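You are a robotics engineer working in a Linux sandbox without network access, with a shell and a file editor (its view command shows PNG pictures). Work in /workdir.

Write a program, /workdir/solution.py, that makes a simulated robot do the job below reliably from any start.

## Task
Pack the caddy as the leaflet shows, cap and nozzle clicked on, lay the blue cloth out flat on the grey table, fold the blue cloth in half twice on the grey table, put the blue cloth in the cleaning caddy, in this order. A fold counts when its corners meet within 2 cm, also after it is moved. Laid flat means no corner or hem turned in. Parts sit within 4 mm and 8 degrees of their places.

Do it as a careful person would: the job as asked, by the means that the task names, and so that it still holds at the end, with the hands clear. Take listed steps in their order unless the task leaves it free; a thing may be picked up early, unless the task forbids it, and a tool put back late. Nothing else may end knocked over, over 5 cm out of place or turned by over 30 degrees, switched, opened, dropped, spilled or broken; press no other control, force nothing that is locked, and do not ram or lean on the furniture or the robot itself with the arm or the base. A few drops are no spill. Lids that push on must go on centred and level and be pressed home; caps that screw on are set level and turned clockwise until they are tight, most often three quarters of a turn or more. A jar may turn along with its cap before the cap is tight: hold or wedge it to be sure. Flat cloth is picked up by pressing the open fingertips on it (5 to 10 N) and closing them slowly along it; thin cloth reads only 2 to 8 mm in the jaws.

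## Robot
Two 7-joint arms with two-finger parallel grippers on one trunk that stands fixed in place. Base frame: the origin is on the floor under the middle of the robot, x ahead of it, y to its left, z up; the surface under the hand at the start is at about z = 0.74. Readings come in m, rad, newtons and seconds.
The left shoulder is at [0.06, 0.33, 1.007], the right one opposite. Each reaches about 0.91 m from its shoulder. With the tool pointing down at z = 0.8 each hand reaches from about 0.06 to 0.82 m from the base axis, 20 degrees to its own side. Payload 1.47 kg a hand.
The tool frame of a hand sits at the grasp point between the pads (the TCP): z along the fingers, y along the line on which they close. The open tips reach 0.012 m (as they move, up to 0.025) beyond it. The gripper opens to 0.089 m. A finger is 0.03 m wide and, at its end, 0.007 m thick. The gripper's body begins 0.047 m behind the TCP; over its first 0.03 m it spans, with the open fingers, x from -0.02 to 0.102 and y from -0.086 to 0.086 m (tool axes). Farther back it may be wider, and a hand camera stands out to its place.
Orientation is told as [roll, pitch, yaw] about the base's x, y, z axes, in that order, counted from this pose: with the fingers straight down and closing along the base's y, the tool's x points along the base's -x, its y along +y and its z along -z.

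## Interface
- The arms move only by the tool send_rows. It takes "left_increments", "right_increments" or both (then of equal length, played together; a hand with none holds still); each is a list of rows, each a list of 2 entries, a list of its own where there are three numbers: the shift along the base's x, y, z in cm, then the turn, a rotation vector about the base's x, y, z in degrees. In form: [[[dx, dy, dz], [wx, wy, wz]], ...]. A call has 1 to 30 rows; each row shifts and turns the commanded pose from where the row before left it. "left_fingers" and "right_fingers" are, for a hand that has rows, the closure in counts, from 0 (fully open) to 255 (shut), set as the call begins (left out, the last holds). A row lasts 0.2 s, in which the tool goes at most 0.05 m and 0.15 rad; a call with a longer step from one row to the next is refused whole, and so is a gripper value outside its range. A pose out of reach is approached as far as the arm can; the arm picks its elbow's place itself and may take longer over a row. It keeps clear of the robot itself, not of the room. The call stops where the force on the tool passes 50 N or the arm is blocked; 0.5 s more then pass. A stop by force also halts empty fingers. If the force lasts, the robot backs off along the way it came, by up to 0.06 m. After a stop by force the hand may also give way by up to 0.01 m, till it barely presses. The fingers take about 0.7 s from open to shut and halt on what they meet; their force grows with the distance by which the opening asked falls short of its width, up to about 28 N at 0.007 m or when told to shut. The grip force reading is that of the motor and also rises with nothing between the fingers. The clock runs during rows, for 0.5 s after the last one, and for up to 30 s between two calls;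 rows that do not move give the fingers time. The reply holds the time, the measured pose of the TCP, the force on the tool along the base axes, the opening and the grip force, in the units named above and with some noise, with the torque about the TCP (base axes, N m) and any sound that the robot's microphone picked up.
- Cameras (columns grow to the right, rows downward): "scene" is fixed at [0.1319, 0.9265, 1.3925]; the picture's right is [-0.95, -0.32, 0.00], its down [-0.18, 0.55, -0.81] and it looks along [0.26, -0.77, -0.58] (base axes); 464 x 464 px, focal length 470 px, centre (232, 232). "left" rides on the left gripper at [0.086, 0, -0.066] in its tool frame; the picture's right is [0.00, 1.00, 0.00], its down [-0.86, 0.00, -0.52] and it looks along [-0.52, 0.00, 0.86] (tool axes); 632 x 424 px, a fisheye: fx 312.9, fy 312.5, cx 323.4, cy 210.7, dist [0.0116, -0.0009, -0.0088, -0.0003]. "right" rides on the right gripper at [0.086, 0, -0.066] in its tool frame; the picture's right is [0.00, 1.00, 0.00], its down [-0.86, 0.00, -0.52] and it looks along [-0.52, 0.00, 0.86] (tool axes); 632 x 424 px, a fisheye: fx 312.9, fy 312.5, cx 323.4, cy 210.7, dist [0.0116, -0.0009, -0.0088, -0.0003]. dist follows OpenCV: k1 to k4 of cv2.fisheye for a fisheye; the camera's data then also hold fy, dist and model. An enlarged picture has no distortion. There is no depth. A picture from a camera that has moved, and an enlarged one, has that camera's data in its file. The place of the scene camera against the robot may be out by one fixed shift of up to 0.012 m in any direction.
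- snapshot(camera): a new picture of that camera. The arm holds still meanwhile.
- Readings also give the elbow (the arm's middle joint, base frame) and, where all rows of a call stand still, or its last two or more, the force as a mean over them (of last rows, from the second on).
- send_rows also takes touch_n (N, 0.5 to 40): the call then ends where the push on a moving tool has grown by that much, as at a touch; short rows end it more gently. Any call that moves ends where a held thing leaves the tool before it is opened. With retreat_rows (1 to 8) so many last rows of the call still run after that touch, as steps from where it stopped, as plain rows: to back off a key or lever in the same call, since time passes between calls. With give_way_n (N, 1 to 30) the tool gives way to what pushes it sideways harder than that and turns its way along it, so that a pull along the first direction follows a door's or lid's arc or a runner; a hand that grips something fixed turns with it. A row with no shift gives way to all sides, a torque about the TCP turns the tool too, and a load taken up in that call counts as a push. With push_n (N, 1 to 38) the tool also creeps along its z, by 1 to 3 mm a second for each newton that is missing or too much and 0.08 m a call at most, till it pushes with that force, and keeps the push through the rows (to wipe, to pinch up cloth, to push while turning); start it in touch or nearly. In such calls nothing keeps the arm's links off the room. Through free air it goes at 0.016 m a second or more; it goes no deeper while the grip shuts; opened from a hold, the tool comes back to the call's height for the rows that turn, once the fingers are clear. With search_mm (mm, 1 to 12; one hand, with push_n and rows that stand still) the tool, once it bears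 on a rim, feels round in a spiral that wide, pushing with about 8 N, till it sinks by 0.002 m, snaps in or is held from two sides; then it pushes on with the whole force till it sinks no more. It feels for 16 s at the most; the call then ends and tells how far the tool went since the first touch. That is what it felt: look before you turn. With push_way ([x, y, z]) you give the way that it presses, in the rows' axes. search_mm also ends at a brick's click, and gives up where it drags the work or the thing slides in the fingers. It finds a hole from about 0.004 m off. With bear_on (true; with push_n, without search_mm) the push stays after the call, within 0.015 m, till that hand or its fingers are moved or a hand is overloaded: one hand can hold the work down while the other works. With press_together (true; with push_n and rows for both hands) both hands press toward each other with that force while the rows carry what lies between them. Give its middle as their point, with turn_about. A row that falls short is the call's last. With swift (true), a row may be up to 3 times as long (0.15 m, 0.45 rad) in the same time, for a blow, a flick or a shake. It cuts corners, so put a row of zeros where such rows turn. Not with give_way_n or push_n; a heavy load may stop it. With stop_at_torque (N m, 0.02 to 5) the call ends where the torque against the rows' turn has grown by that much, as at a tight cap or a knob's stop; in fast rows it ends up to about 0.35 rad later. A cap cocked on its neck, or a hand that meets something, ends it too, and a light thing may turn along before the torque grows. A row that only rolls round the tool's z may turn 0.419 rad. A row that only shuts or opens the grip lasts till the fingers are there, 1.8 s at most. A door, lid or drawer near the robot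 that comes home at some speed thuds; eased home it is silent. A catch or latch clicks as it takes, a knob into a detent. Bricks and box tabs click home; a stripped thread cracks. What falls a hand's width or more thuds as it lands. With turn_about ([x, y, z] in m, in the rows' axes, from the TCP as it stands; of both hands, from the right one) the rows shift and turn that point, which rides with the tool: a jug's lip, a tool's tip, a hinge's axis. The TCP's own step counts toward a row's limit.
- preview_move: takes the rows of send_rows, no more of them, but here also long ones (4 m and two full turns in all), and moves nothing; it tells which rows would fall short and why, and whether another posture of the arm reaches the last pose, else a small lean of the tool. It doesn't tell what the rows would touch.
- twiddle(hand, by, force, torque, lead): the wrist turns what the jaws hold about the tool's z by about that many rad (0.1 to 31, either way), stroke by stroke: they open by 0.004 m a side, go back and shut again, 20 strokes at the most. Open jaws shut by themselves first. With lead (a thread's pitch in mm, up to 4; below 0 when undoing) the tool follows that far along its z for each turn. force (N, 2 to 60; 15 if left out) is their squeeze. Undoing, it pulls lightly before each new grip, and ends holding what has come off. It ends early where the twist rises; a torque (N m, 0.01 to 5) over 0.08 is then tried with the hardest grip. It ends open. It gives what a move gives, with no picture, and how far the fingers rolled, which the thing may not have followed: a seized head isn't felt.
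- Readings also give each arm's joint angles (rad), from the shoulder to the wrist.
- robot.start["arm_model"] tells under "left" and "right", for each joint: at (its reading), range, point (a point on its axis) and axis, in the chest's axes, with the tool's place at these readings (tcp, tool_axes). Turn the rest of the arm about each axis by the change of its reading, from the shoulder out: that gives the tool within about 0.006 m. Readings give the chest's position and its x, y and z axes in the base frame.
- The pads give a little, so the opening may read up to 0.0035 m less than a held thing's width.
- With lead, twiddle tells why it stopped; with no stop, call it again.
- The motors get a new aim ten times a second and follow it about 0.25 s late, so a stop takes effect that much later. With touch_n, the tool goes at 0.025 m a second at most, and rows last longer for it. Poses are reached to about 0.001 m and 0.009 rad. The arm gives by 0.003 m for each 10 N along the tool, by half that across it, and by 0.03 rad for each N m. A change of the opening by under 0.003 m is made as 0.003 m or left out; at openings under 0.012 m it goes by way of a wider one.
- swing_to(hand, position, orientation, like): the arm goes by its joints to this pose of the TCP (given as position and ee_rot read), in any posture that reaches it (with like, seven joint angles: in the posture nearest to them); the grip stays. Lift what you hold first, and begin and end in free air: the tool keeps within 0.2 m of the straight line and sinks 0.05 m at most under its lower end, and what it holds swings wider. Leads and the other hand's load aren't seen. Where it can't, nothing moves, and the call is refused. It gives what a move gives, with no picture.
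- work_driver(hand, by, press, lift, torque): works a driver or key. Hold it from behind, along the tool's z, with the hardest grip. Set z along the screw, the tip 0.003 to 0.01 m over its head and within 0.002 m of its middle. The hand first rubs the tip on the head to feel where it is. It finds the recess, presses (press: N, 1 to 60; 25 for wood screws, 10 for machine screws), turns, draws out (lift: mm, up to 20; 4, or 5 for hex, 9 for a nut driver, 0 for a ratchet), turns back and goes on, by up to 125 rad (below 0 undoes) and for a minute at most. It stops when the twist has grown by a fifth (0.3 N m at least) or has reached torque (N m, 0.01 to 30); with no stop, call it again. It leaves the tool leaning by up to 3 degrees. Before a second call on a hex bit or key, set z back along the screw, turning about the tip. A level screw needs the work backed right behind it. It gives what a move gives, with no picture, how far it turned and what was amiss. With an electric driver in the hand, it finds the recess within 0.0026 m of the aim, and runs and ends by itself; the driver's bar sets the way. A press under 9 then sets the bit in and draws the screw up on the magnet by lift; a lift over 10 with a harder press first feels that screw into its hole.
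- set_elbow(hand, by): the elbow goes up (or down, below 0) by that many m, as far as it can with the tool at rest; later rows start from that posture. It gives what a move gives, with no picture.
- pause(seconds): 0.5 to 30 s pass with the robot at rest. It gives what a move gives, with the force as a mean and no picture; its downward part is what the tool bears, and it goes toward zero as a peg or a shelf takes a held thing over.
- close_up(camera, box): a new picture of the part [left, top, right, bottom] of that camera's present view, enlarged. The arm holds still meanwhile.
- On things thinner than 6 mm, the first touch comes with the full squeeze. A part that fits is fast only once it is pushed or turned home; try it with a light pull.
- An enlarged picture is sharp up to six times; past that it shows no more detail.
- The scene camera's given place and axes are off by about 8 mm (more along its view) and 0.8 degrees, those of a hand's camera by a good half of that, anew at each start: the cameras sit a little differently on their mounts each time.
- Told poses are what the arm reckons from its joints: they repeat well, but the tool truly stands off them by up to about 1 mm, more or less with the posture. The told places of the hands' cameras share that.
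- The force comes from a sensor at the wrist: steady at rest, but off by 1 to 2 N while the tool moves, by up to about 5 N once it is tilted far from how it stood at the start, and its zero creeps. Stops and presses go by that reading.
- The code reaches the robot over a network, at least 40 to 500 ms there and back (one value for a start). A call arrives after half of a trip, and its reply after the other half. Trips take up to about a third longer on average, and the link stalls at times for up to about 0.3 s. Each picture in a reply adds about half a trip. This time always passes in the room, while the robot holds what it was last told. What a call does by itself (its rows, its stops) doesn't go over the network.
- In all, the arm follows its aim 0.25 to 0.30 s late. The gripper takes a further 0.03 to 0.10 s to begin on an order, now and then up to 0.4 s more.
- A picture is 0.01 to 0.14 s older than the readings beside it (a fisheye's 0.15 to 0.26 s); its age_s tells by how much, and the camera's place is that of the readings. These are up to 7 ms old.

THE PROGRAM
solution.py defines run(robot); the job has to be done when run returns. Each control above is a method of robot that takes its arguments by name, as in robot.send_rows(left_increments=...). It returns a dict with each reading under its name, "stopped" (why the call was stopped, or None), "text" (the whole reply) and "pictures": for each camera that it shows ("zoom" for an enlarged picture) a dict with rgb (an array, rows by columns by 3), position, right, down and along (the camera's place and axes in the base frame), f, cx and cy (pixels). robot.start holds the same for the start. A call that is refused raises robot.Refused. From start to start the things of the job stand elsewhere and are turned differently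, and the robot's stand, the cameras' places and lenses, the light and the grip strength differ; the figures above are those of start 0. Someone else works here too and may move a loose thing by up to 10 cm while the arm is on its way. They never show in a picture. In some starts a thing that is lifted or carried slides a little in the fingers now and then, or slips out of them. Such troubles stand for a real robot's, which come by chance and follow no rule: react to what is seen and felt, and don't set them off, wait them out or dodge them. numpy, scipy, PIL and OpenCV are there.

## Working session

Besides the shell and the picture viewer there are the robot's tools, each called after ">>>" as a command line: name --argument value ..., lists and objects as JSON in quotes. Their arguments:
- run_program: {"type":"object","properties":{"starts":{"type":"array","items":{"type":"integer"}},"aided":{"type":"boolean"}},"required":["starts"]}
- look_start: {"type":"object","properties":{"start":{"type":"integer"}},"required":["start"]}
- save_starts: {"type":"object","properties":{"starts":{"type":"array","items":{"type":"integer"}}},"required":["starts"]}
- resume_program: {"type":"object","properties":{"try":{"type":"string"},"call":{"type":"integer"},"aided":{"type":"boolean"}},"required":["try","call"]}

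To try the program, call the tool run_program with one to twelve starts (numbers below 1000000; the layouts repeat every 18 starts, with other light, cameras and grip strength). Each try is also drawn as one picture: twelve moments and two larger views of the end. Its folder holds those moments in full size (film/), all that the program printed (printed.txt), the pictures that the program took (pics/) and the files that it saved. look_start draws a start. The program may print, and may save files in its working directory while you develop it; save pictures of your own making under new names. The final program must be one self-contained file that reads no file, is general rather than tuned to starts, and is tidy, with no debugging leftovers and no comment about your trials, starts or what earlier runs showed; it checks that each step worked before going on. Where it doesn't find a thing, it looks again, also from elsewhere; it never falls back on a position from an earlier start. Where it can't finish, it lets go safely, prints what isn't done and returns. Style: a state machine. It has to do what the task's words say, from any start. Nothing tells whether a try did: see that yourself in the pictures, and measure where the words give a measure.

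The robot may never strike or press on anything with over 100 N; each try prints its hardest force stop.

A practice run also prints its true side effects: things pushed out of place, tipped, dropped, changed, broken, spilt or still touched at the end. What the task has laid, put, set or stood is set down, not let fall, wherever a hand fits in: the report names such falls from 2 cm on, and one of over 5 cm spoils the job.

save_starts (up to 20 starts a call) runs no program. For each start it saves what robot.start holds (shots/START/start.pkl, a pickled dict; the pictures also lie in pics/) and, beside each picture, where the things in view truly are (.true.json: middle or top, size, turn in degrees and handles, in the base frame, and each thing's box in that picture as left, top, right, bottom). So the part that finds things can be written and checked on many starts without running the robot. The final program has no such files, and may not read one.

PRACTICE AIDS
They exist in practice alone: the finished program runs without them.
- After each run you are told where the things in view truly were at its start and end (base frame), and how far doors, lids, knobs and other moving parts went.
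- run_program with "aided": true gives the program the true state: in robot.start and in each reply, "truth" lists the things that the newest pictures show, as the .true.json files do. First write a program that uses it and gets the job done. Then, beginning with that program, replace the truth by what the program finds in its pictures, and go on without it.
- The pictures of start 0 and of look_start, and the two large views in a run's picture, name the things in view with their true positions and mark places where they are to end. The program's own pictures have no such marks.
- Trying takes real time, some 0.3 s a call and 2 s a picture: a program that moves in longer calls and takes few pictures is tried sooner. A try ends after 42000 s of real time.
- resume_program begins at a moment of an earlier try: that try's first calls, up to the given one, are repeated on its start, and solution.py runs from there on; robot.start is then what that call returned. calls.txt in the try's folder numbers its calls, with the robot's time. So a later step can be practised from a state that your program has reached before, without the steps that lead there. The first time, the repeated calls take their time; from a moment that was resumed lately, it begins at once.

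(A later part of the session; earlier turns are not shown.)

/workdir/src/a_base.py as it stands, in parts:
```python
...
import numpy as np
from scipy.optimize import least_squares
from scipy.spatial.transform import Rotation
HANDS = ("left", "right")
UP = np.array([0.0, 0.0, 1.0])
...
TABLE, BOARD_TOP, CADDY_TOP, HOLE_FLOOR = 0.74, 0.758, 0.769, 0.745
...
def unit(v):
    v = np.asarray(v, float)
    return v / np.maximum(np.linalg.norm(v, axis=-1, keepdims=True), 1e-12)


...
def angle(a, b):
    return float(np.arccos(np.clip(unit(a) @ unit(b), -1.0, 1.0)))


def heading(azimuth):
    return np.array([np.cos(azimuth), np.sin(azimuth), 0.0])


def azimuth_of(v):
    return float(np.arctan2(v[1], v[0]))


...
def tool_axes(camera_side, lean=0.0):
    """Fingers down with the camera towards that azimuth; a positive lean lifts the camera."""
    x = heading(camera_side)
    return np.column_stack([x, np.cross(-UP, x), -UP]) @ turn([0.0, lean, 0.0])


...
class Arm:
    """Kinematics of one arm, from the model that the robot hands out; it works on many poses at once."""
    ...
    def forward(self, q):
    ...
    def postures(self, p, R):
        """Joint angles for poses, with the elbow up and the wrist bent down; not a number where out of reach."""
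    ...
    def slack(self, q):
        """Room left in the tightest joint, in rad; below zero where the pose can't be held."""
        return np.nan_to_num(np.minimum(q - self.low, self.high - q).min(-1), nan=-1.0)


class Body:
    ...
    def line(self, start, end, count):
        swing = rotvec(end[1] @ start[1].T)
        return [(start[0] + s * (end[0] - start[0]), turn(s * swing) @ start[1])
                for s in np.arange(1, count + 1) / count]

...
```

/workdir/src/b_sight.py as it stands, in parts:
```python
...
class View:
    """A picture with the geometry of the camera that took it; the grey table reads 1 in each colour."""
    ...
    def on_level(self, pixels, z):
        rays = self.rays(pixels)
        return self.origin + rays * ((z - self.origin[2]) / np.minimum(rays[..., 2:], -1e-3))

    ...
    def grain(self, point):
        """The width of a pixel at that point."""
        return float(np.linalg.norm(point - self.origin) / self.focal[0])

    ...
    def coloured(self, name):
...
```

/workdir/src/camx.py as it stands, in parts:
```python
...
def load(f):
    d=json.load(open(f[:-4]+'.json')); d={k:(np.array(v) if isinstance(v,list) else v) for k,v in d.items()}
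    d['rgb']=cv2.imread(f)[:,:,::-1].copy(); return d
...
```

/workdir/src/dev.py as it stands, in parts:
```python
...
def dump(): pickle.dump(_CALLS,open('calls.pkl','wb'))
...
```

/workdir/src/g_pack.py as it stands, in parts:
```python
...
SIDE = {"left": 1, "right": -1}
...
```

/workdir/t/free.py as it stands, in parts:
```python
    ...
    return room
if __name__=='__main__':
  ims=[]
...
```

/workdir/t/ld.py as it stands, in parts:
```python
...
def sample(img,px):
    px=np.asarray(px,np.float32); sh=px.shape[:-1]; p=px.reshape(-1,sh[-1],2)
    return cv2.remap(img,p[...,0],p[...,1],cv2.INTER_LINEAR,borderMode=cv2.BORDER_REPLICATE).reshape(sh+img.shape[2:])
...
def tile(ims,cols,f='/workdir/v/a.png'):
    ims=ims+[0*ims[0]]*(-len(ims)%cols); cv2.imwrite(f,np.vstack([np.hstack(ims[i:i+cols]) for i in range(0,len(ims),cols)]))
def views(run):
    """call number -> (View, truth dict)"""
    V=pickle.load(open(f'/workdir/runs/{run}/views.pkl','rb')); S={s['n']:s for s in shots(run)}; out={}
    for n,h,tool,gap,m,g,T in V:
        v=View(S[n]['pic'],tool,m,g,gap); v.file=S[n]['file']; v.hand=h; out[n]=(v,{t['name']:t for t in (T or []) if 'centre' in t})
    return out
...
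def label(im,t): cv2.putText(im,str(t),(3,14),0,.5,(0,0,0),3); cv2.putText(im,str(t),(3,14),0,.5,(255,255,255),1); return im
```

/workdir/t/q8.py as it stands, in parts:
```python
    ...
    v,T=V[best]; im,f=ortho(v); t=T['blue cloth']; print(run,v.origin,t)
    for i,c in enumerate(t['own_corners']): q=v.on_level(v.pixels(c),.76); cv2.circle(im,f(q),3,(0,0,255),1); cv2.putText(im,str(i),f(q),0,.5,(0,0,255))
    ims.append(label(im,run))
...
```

```bash
cd /workdir && cat > src/f_cloth.py <<'EOF'


# ---------------------------------------------------------------- the cloth

CLOTH_SIDE, CLOTH_LEVEL = 0.347, TABLE + 0.002


@dataclass
class Corner:
    """A corner of the cloth's outline: the two edges that leave it, clockwise and counter-clockwise round the cloth,
    how far they run straight, and how much it looks like a corner of the hem that lies flat."""
    point: np.ndarray
    edges: np.ndarray
    runs: np.ndarray
    score: float

    @property
    def outward(self):
        return -unit(self.edges.sum(0))


def fit_line(points):
    middle = points.mean(0)
    return middle, unit(np.linalg.svd(points - middle, full_matrices=False)[2][0] * np.sign(
        np.linalg.svd(points - middle, full_matrices=False)[2][0] @ (points[-1] - points[0])))


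def meeting_point(first, second):
    (a, along_a), (b, along_b) = first, second
    return a + along_a * np.cross(b - a, along_b)[2] / (np.cross(along_a, along_b)[2] or 1e-9)


class Outline:
    """The cloth's outline in a picture, laid on the table: counter-clockwise, a point to the millimetre."""

    def __init__(self, view, level=CLOTH_LEVEL):
        self.view = view
        blue = cv2.morphologyEx(np.uint8(view.coloured("blue") & ~view.fingers), cv2.MORPH_OPEN, np.ones((3, 3)))
        contours = cv2.findContours(blue, cv2.RETR_EXTERNAL, cv2.CHAIN_APPROX_NONE)[0]
        pixels = max(contours, key=cv2.contourArea, default=np.zeros((1, 1, 2), int))[:, 0]
        unseen = cv2.dilate(np.uint8(np.pad(view.fingers, 1, constant_values=True)), np.ones((9, 9)))[1:-1, 1:-1]
        points = np.c_[view.on_level(gaussian_filter1d(np.float64(pixels), 1.5, axis=0, mode="wrap"), level),
                       unseen[pixels[:, 1], pixels[:, 0]]]
        area = cv2.contourArea(np.float32(points[:, :2]), oriented=True)
        points = np.r_[points, points[:1]][::1 if area > 0 else -1]
        walked = np.r_[0, np.cumsum(np.minimum(np.linalg.norm(np.diff(points[:, :2], axis=0), axis=1), 0.01))]
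        points = np.column_stack([np.interp(np.arange(0, walked[-1] + 1e-9, 0.001), walked, column) for column in points.T])
        self.points, self.seen, self.area = points[:, :3], points[:, 3] < 0.5, abs(area)

    def stretch(self, start, first, last):
        """The points from so many millimetres along the outline to so many, either way."""
        steps = (start + np.arange(first, last, np.sign(last - first))) % len(self.points)
        return self.points[steps][self.seen[steps]]

    def corner_at(self, index, near=4, far=22):
        sides = [self.stretch(index, way * near, way * far) for way in (-1, 1)]
        if min(len(side) for side in sides) < 0.4 * (far - near):
            return None
        lines = [fit_line(side) for side in sides]
        point, edges = meeting_point(*lines), np.array([along for _, along in lines])
        runs = []
        for way, along in zip((-1, 1), edges):
            away = self.stretch(index, way * near, way * 120) - point
            astray = np.abs(np.cross(away, along)[:, 2]) > 0.0012 + 0.08 * (away @ along)
            runs.append(away[np.r_[astray, True].argmax() - 1] @ along * ~astray[0])
        blunt = np.linalg.norm(self.points[index] - point) - 2 * self.view.grain(point)
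        shares = np.array(list(product(np.linspace(0.004, 0.03, 6), repeat=2)))
        shade = self.view.sample(self.view.rgb[..., 2], point + shares[shares.sum(1) < 0.045] @ edges)
        self.debug = (np.degrees(angle(*edges)), 1000 * blunt, np.nanstd(shade) / np.nanmean(shade), np.nanmean(shade))
        score = (1 - abs(angle(*edges) - np.pi / 2) / 0.6 - max(blunt, 0) / 0.004 - 4 * np.nanstd(shade) / np.nanmean(shade)
                 - np.clip(1 - np.array(runs) / 0.045, 0, 1).sum())
        corner = Corner(point, edges, np.array(runs), score)
        corner.debug = self.debug
        return corner

    @cached_property
    def corners(self):
        """The places where the outline turns by about a right angle, the best first."""
        before, after = (unit(way * (np.roll(self.points, -9 * way, 0) - self.points)) for way in (-1, 1))
        turning = np.arctan2(np.cross(before, after)[:, 2], (before * after).sum(1)) * self.seen
        peaks = np.flatnonzero((turning > 0.75) & (turning == maximum_filter1d(turning, 21, mode="wrap")))
        found = [self.corner_at(index) for index in peaks]
        return sorted((corner for corner in found if corner and corner.score > -2), key=lambda corner: -corner.score)
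EOF
sed -i 's/^from scipy.optimize import least_squares/from scipy.ndimage import gaussian_filter1d, maximum_filter1d\nfrom scipy.optimize import least_squares/' src/a_base.py
cat > t/h1.py <<'EOF'
exec(open('/workdir/t/ld.py').read())
LC=np.array([[0.446,-0.007],[0.441,0.025],[0.444,-0.023],[0.359,-0.024],[0.41,0.029],[0.45,0.09],[0.413,-0.066],[0.484,-0.026],[0.444,-0.012],[0.418,0.067],[0.441,0.042],[0.369,-0.01],[0.493,-0.031],[0.392,-0.056],[0.391,0.142],[0.462,0.008],[0.454,-0.088],[0.444,-0.077]])
def ortho(v,mid,half=.27,n=330,z=.742):
    c=2*half/n; x1,y1=mid[0]+half,mid[1]+half
    g=np.dstack([*np.meshgrid(x1-c*np.arange(n),y1-c*np.arange(n),indexing='ij')]); g=np.dstack([g,np.full(g.shape[:2],z)])
    return np.uint8(np.clip(np.nan_to_num(v.sample(v.rgb,g))*130,0,255))[:,:,::-1].copy(),lambda p:(int((y1-p[1])/c),int((x1-p[0])/c))
if __name__=='__main__':
  best={}
  for run in sorted(os.listdir('/workdir/runs')):
    if run[:3] in('021','022','023') and os.path.exists(f'/workdir/runs/{run}/views.pkl'):
        for n,(v,T) in views(run).items():
            if v.size[0]!=v.size[1] and v.origin[2]>1.1 and 'blue cloth' in T:
                c=np.array(T['blue cloth']['centre']); L=int(np.linalg.norm(LC-c[:2],axis=1).argmin()); d=np.linalg.norm(v.origin[:2]-c[:2])
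                if L not in best or d<best[L][0]: best[L]=(d,v,T['blue cloth'])
  pickle.dump({L:b for L,b in best.items()},open('/workdir/t/heaps.pkl','wb')); print({L:round(b[0],2) for L,b in sorted(best.items())})
EOF
python3 t/h1.py
cat > t/h2.py <<'EOF'
__name__='x'; exec(open('/workdir/t/h1.py').read())
import __main__; __main__.View=View; View.__module__='__main__'
ims=[]
for L,(d,v,t) in sorted(pickle.load(open('/workdir/t/heaps.pkl','rb')).items()):
    o=Outline(v); im,f=ortho(v,t['centre']); C=np.array(t['own_corners']); line='L%d'%L
    for k,c in enumerate(o.corners[:4]):
        e=np.linalg.norm((C-c.point)[:,:2],axis=1); line+=' | %s %.2f a%d b%.1f sh%.2f r%d,%d'%(('C%d e%.0f'%(e.argmin(),1000*e.min())) if e.min()<.012 else '--',c.score,*c.debug[:3],*(1000*c.runs))
        for ed,r in zip(c.edges,c.runs): cv2.line(im,f(c.point),f(c.point+ed*r),(0,0,255) if k<2 else (0,255,255),1)
    for i,c in enumerate(C): cv2.putText(im,str(i),f(c),0,.45,(0,0,0))
    print(line); ims.append(label(im,L))
tile(ims,5)
EOF
python3 t/h2.py
```

```text
{0: np.float64(0.11), 1: np.float64(0.22), 2: np.float64(0.35), 3: np.float64(0.03), 4: np.float64(0.08), 5: np.float64(0.14), 6: np.float64(0.32), 7: np.float64(0.25), 8: np.float64(0.25), 9: np.float64(0.21), 10: np.float64(0.21), 11: np.float64(0.3), 12: np.float64(0.15), 13: np.float64(0.21), 14: np.float64(0.15), 15: np.float64(0.23), 16: np.float64(0.32), 17: np.float64(0.13)}
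L0 | C0 e0 0.82 a89 b-1.0 sh0.04 r55,78 | C2 e2 0.59 a87 b-0.6 sh0.04 r36,57 | C3 e1 -0.16 a106 b-1.5 sh0.04 r21,69
L1 | C2 e3 0.25 a87 b-1.6 sh0.02 r18,83 | -- -0.40 a106 b-1.0 sh0.05 r50,12 | C3 e2 -0.40 a98 b-0.7 sh0.18 r71,25 | -- -0.59 a114 b-1.7 sh0.20 r40,77
L2 | C0 e4 0.72 a92 b-0.9 sh0.05 r43,79 | -- 0.66 a86 b-0.4 sh0.06 r49,69 | -- 0.65 a87 b-0.3 sh0.06 r42,80 | -- 0.23 a95 b0.3 sh0.10 r79,39
L3 | C2 e3 0.75 a84 b-1.0 sh0.02 r50,98 | -- 0.44 a104 b-0.7 sh0.03 r65,65 | -- 0.30 a89 b0.8 sh0.09 r40,66 | -- -0.24 a99 b0.6 sh0.11 r28,116
L4 | C2 e1 0.52 a90 b-0.4 sh0.05 r119,33 | C3 e1 0.22 a95 b-1.5 sh0.10 r35,75 | -- 0.10 a103 b-1.5 sh0.13 r81,69 | C0 e2 0.01 a81 b-0.6 sh0.10 r28,86
L5 | C2 e4 0.85 a88 b-0.4 sh0.02 r119,91 | C3 e2 0.40 a100 b-1.0 sh0.03 r48,37 | C0 e2 0.07 a86 b-1.1 sh0.07 r30,33 | -- -0.35 a83 b1.0 sh0.04 r27,29
L6 | C2 e7 0.51 a88 b-1.7 sh0.05 r34,109 | -- 0.47 a98 b-0.7 sh0.07 r107,73
L7 | C3 e1 0.65 a98 b-0.7 sh0.03 r59,96 | C2 e4 0.49 a84 b-0.2 sh0.09 r89,104 | C0 e2 0.44 a80 b-0.4 sh0.05 r40,83 | -- -0.30 a114 b-0.9 sh0.05 r36,35
L8 | C3 e2 0.66 a96 b-1.0 sh0.04 r69,48
L9 | C3 e2 0.67 a98 b-0.6 sh0.02 r80,70 | C0 e2 0.30 a79 b-0.1 sh0.08 r42,84
L10 | C3 e1 0.45 a106 b-1.3 sh0.02 r59,115 | -- -0.00 a105 b-1.2 sh0.05 r82,27 | -- -0.09 a106 b-1.2 sh0.04 r46,26 | C0 e2 -0.45 a76 b0.1 sh0.23 r40,87
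L11 | -- 0.52 a98 b-0.9 sh0.06 r52,49 | C0 e1 0.28 a77 b-0.7 sh0.05 r37,80
L12 | C2 e3 0.60 a86 b-0.4 sh0.07 r117,118 | C3 e3 0.46 a91 b-1.1 sh0.02 r61,27 | C0 e4 -1.31 a68 b1.1 sh0.18 r30,27
L13 | C2 e4 0.76 a90 b-0.9 sh0.05 r47,83 | C3 e2 0.66 a86 b-0.4 sh0.06 r79,70 | -- -0.15 a85 b-0.3 sh0.24 r48,43 | -- -0.43 a100 b-1.0 sh0.12 r39,22
L14 | C3 e1 0.65 a97 b-1.4 sh0.03 r71,83 | C2 e0 0.57 a84 b0.5 sh0.04 r57,68 | -- 0.16 a84 b1.5 sh0.08 r88,76 | C0 e3 -1.88 a50 b3.4 sh0.12 r26,99
L15 | C3 e2 0.43 a106 b-0.8 sh0.02 r78,117 | -- -0.38 a102 b-0.9 sh0.17 r29,76 | -- -0.39 a99 b-0.5 sh0.15 r21,74
L16 | C2 e2 0.81 a87 b-0.5 sh0.03 r58,98 | C3 e1 0.09 a82 b-1.0 sh0.03 r31,33 | C0 e4 -0.49 a88 b-1.1 sh0.13 r24,22 | -- -0.75 a58 b1.2 sh0.06 r31,86
L17 | C3 e0 0.66 a99 b-1.2 sh0.02 r77,79 | C2 e3 0.51 a80 b0.5 sh0.02 r47,96 | C0 e1 0.33 a89 b-0.8 sh0.07 r28,79 | -- 0.21 a97 b0.1 sh0.08 r34,45
```

View /workdir/v/a.png

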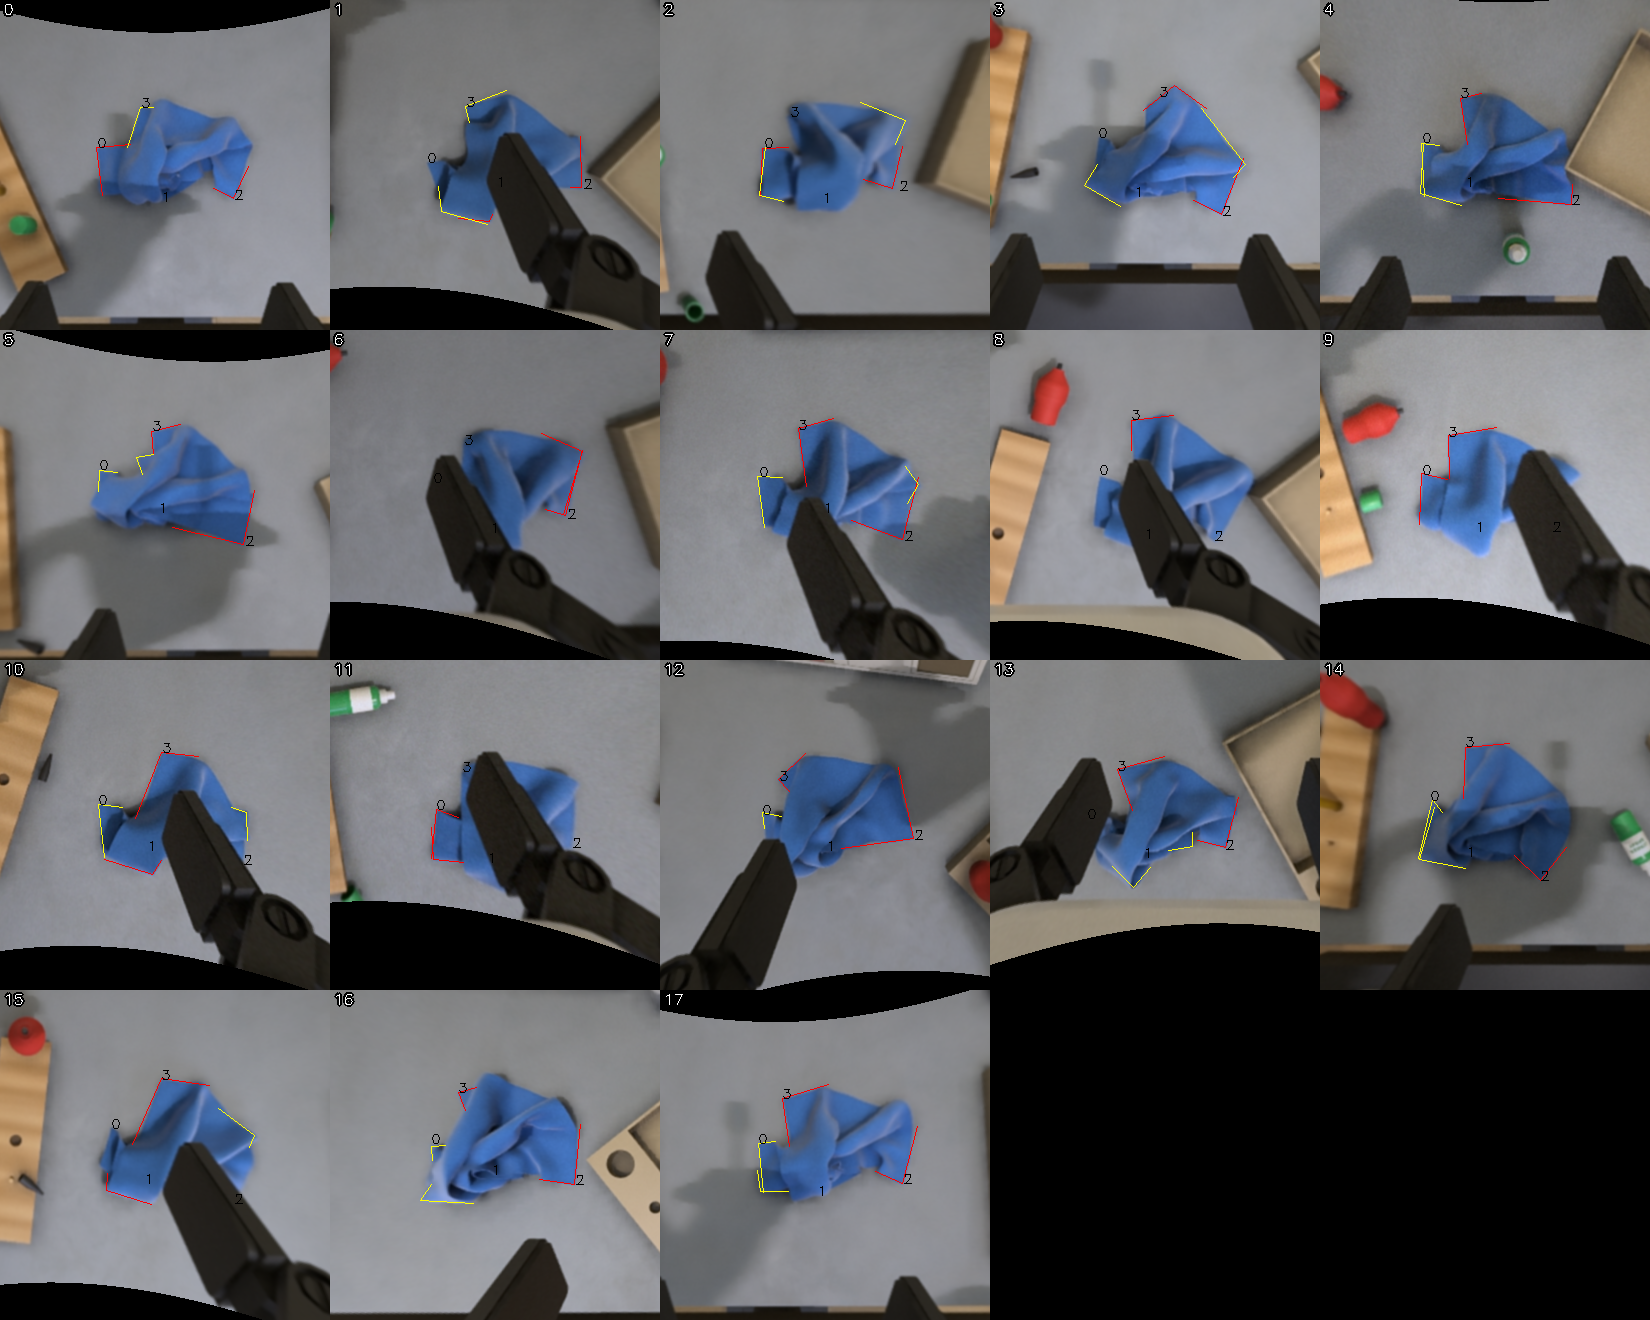

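```bash
cd /workdir && cat > t/h3.py <<'EOF'
exec(open('/workdir/t/ld.py').read())
st=pickle.load(open('/workdir/shots/0/start.pkl','rb')); arms={h:Arm(st,h) for h in HANDS}; SIDE={'left':1,'right':-1}
print(arms['left'].low,arms['left'].high)
def chain(arm,q):
    tcp,_,J,_=arm.forward(np.nan_to_num(q)); return np.concatenate([np.linspace(a,b,6,axis=1) for a,b in((J[:,0],J[:,3]),(J[:,3],J[:,5]),(J[:,5],J[:,6]))],axis=1)
def ev(P,R):
    q={h:arms[h].postures(np.array(P[h]),np.array([R[h]]*len(P[h]))) for h in HANDS}
    sl=[arms[h].slack(q[h]).min() for h in HANDS]; a,b=(chain(arms[h],q[h]) for h in HANDS)
    return sl,np.linalg.norm(a[:,:,None]-b[:,None],axis=-1).min()
for th in (66,72,78,84,90):
  for cx in (.43,.46,.49,.52):
    line=''
    for cy in (-.06,0,.06):
        o=heading(np.radians(180+th)); l=heading(np.radians(90+th)); c=np.array([cx,cy,0]); edge=c+.087*o
        P={h:[edge+t*o+SIDE[h]*.157*l+z*UP for t,z in[(0,1.125),(-.06,1.045),(-.2,.915),(-.12,.845),(0,.81)]] for h in HANDS}
        s1,d1=ev(P,{h:tool_axes(azimuth_of(-SIDE[h]*l)) for h in HANDS})
        P={h:[c+t*l+(.073*o if h=='right' else -.054*o)+z*UP for t,z in[(-.16,.767),(0,.89),(.13,.78),(.19,.78)]] for h in HANDS}
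        s2,d2=ev(P,{'left':tool_axes(azimuth_of(-o)),'right':tool_axes(azimuth_of(o))})
        line+=' | %5.2f %5.2f d%.2f ; %5.2f %5.2f d%.2f'%(*s1,d1,*s2,d2)
    print(th,cx,line)
EOF
python3 t/h3.py
```

```text
[-3.0543 -2.0246 -3.0543  0.7    -3.0543 -1.2    -3.0543] [3.0543 2.0595 3.0543 3.1591 3.0543 2.7    3.0543]
66 0.43  |  0.63  0.59 d0.21 ;  0.45  0.03 d0.13 |  0.48  0.36 d0.23 ;  0.30 -0.05 d0.13 |  0.35 -1.00 d0.25 ;  0.18 -0.06 d0.13
66 0.46  |  0.69  0.40 d0.20 ;  0.28  0.11 d0.13 |  0.55  0.06 d0.23 ;  0.38  0.02 d0.13 |  0.43 -1.00 d0.25 ;  0.26 -0.05 d0.13
66 0.49  |  0.77  0.11 d0.20 ; -1.00  0.17 d0.13 |  0.63 -1.00 d0.22 ;  0.35  0.08 d0.13 |  0.51 -1.00 d0.24 ;  0.35  0.01 d0.13
66 0.52  |  0.80 -1.00 d0.19 ; -1.00  0.23 d0.13 |  0.71 -1.00 d0.21 ;  0.01  0.14 d0.13 |  0.60 -1.00 d0.27 ;  0.36  0.06 d0.13
72 0.43  |  0.61  0.50 d0.18 ;  0.47  0.17 d0.13 |  0.49  0.29 d0.21 ;  0.31  0.08 d0.13 |  0.35 -1.00 d0.23 ;  0.18  0.01 d0.13
72 0.46  |  0.68  0.36 d0.18 ;  0.37  0.25 d0.13 |  0.56 -1.00 d0.20 ;  0.38  0.15 d0.13 |  0.43 -1.00 d0.23 ;  0.26  0.08 d0.13
72 0.49  |  0.76  0.04 d0.17 ;  0.07  0.32 d0.13 |  0.63 -1.00 d0.19 ;  0.42  0.22 d0.13 |  0.51 -1.00 d0.27 ;  0.34  0.14 d0.13
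72 0.52  |  0.72 -1.00 d0.16 ; -1.00  0.38 d0.13 |  0.72 -1.00 d0.25 ;  0.14  0.28 d0.13 |  0.60 -1.00 d0.26 ;  0.42  0.19 d0.13
78 0.43  |  0.60  0.41 d0.16 ;  0.50  0.28 d0.13 |  0.48  0.24 d0.18 ;  0.33  0.22 d0.13 |  0.37 -1.00 d0.21 ;  0.19  0.14 d0.13
78 0.46  |  0.67  0.33 d0.15 ;  0.47  0.34 d0.13 |  0.55 -1.00 d0.18 ;  0.40  0.29 d0.13 |  0.44 -1.00 d0.20 ;  0.26  0.21 d0.13
78 0.49  |  0.71 -1.00 d0.14 ;  0.22  0.41 d0.13 |  0.63 -1.00 d0.17 ;  0.47  0.36 d0.13 |  0.52 -1.00 d0.25 ;  0.34  0.27 d0.13
78 0.52  |  0.63 -1.00 d0.17 ; -1.00  0.48 d0.13 |  0.71 -1.00 d0.23 ;  0.25  0.42 d0.13 |  0.60 -1.00 d0.24 ;  0.43  0.33 d0.13
84 0.43  |  0.60  0.33 d0.13 ;  0.54  0.23 d0.13 |  0.48  0.19 d0.16 ;  0.37  0.37 d0.13 |  0.38 -1.00 d0.18 ;  0.21  0.28 d0.13
84 0.46  |  0.67  0.31 d0.13 ;  0.56  0.30 d0.13 |  0.54 -1.00 d0.15 ;  0.43  0.44 d0.13 |  0.45 -1.00 d0.24 ;  0.28  0.35 d0.13
84 0.49  |  0.61 -1.00 d0.12 ;  0.34  0.37 d0.13 |  0.62 -1.00 d0.17 ;  0.50  0.51 d0.13 |  0.52 -1.00 d0.23 ;  0.36  0.41 d0.13
84 0.52  |  0.52 -1.00 d0.20 ;  0.00  0.45 d0.13 |  0.70 -1.00 d0.21 ;  0.36  0.57 d0.13 |  0.61 -1.00 d0.22 ;  0.44  0.44 d0.13
90 0.43  |  0.62  0.25 d0.11 ;  0.40  0.19 d0.13 |  0.48  0.16 d0.13 ;  0.41  0.35 d0.13 |  0.37 -1.00 d0.18 ;  0.24  0.43 d0.13
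90 0.46  |  0.59  0.22 d0.10 ;  0.47  0.27 d0.13 |  0.54 -1.00 d0.16 ;  0.47  0.41 d0.13 |  0.44 -1.00 d0.22 ;  0.31  0.50 d0.13
90 0.49  |  0.50 -1.00 d0.13 ;  0.46  0.34 d0.13 |  0.61 -1.00 d0.21 ;  0.53  0.48 d0.13 |  0.51 -1.00 d0.21 ;  0.38  0.53 d0.13
90 0.52  |  0.40 -1.00 d0.18 ;  0.19  0.42 d0.13 |  0.69 -1.00 d0.19 ;  0.46  0.52 d0.13 |  0.59 -1.00 d0.20 ;  0.46  0.30 d0.13
```

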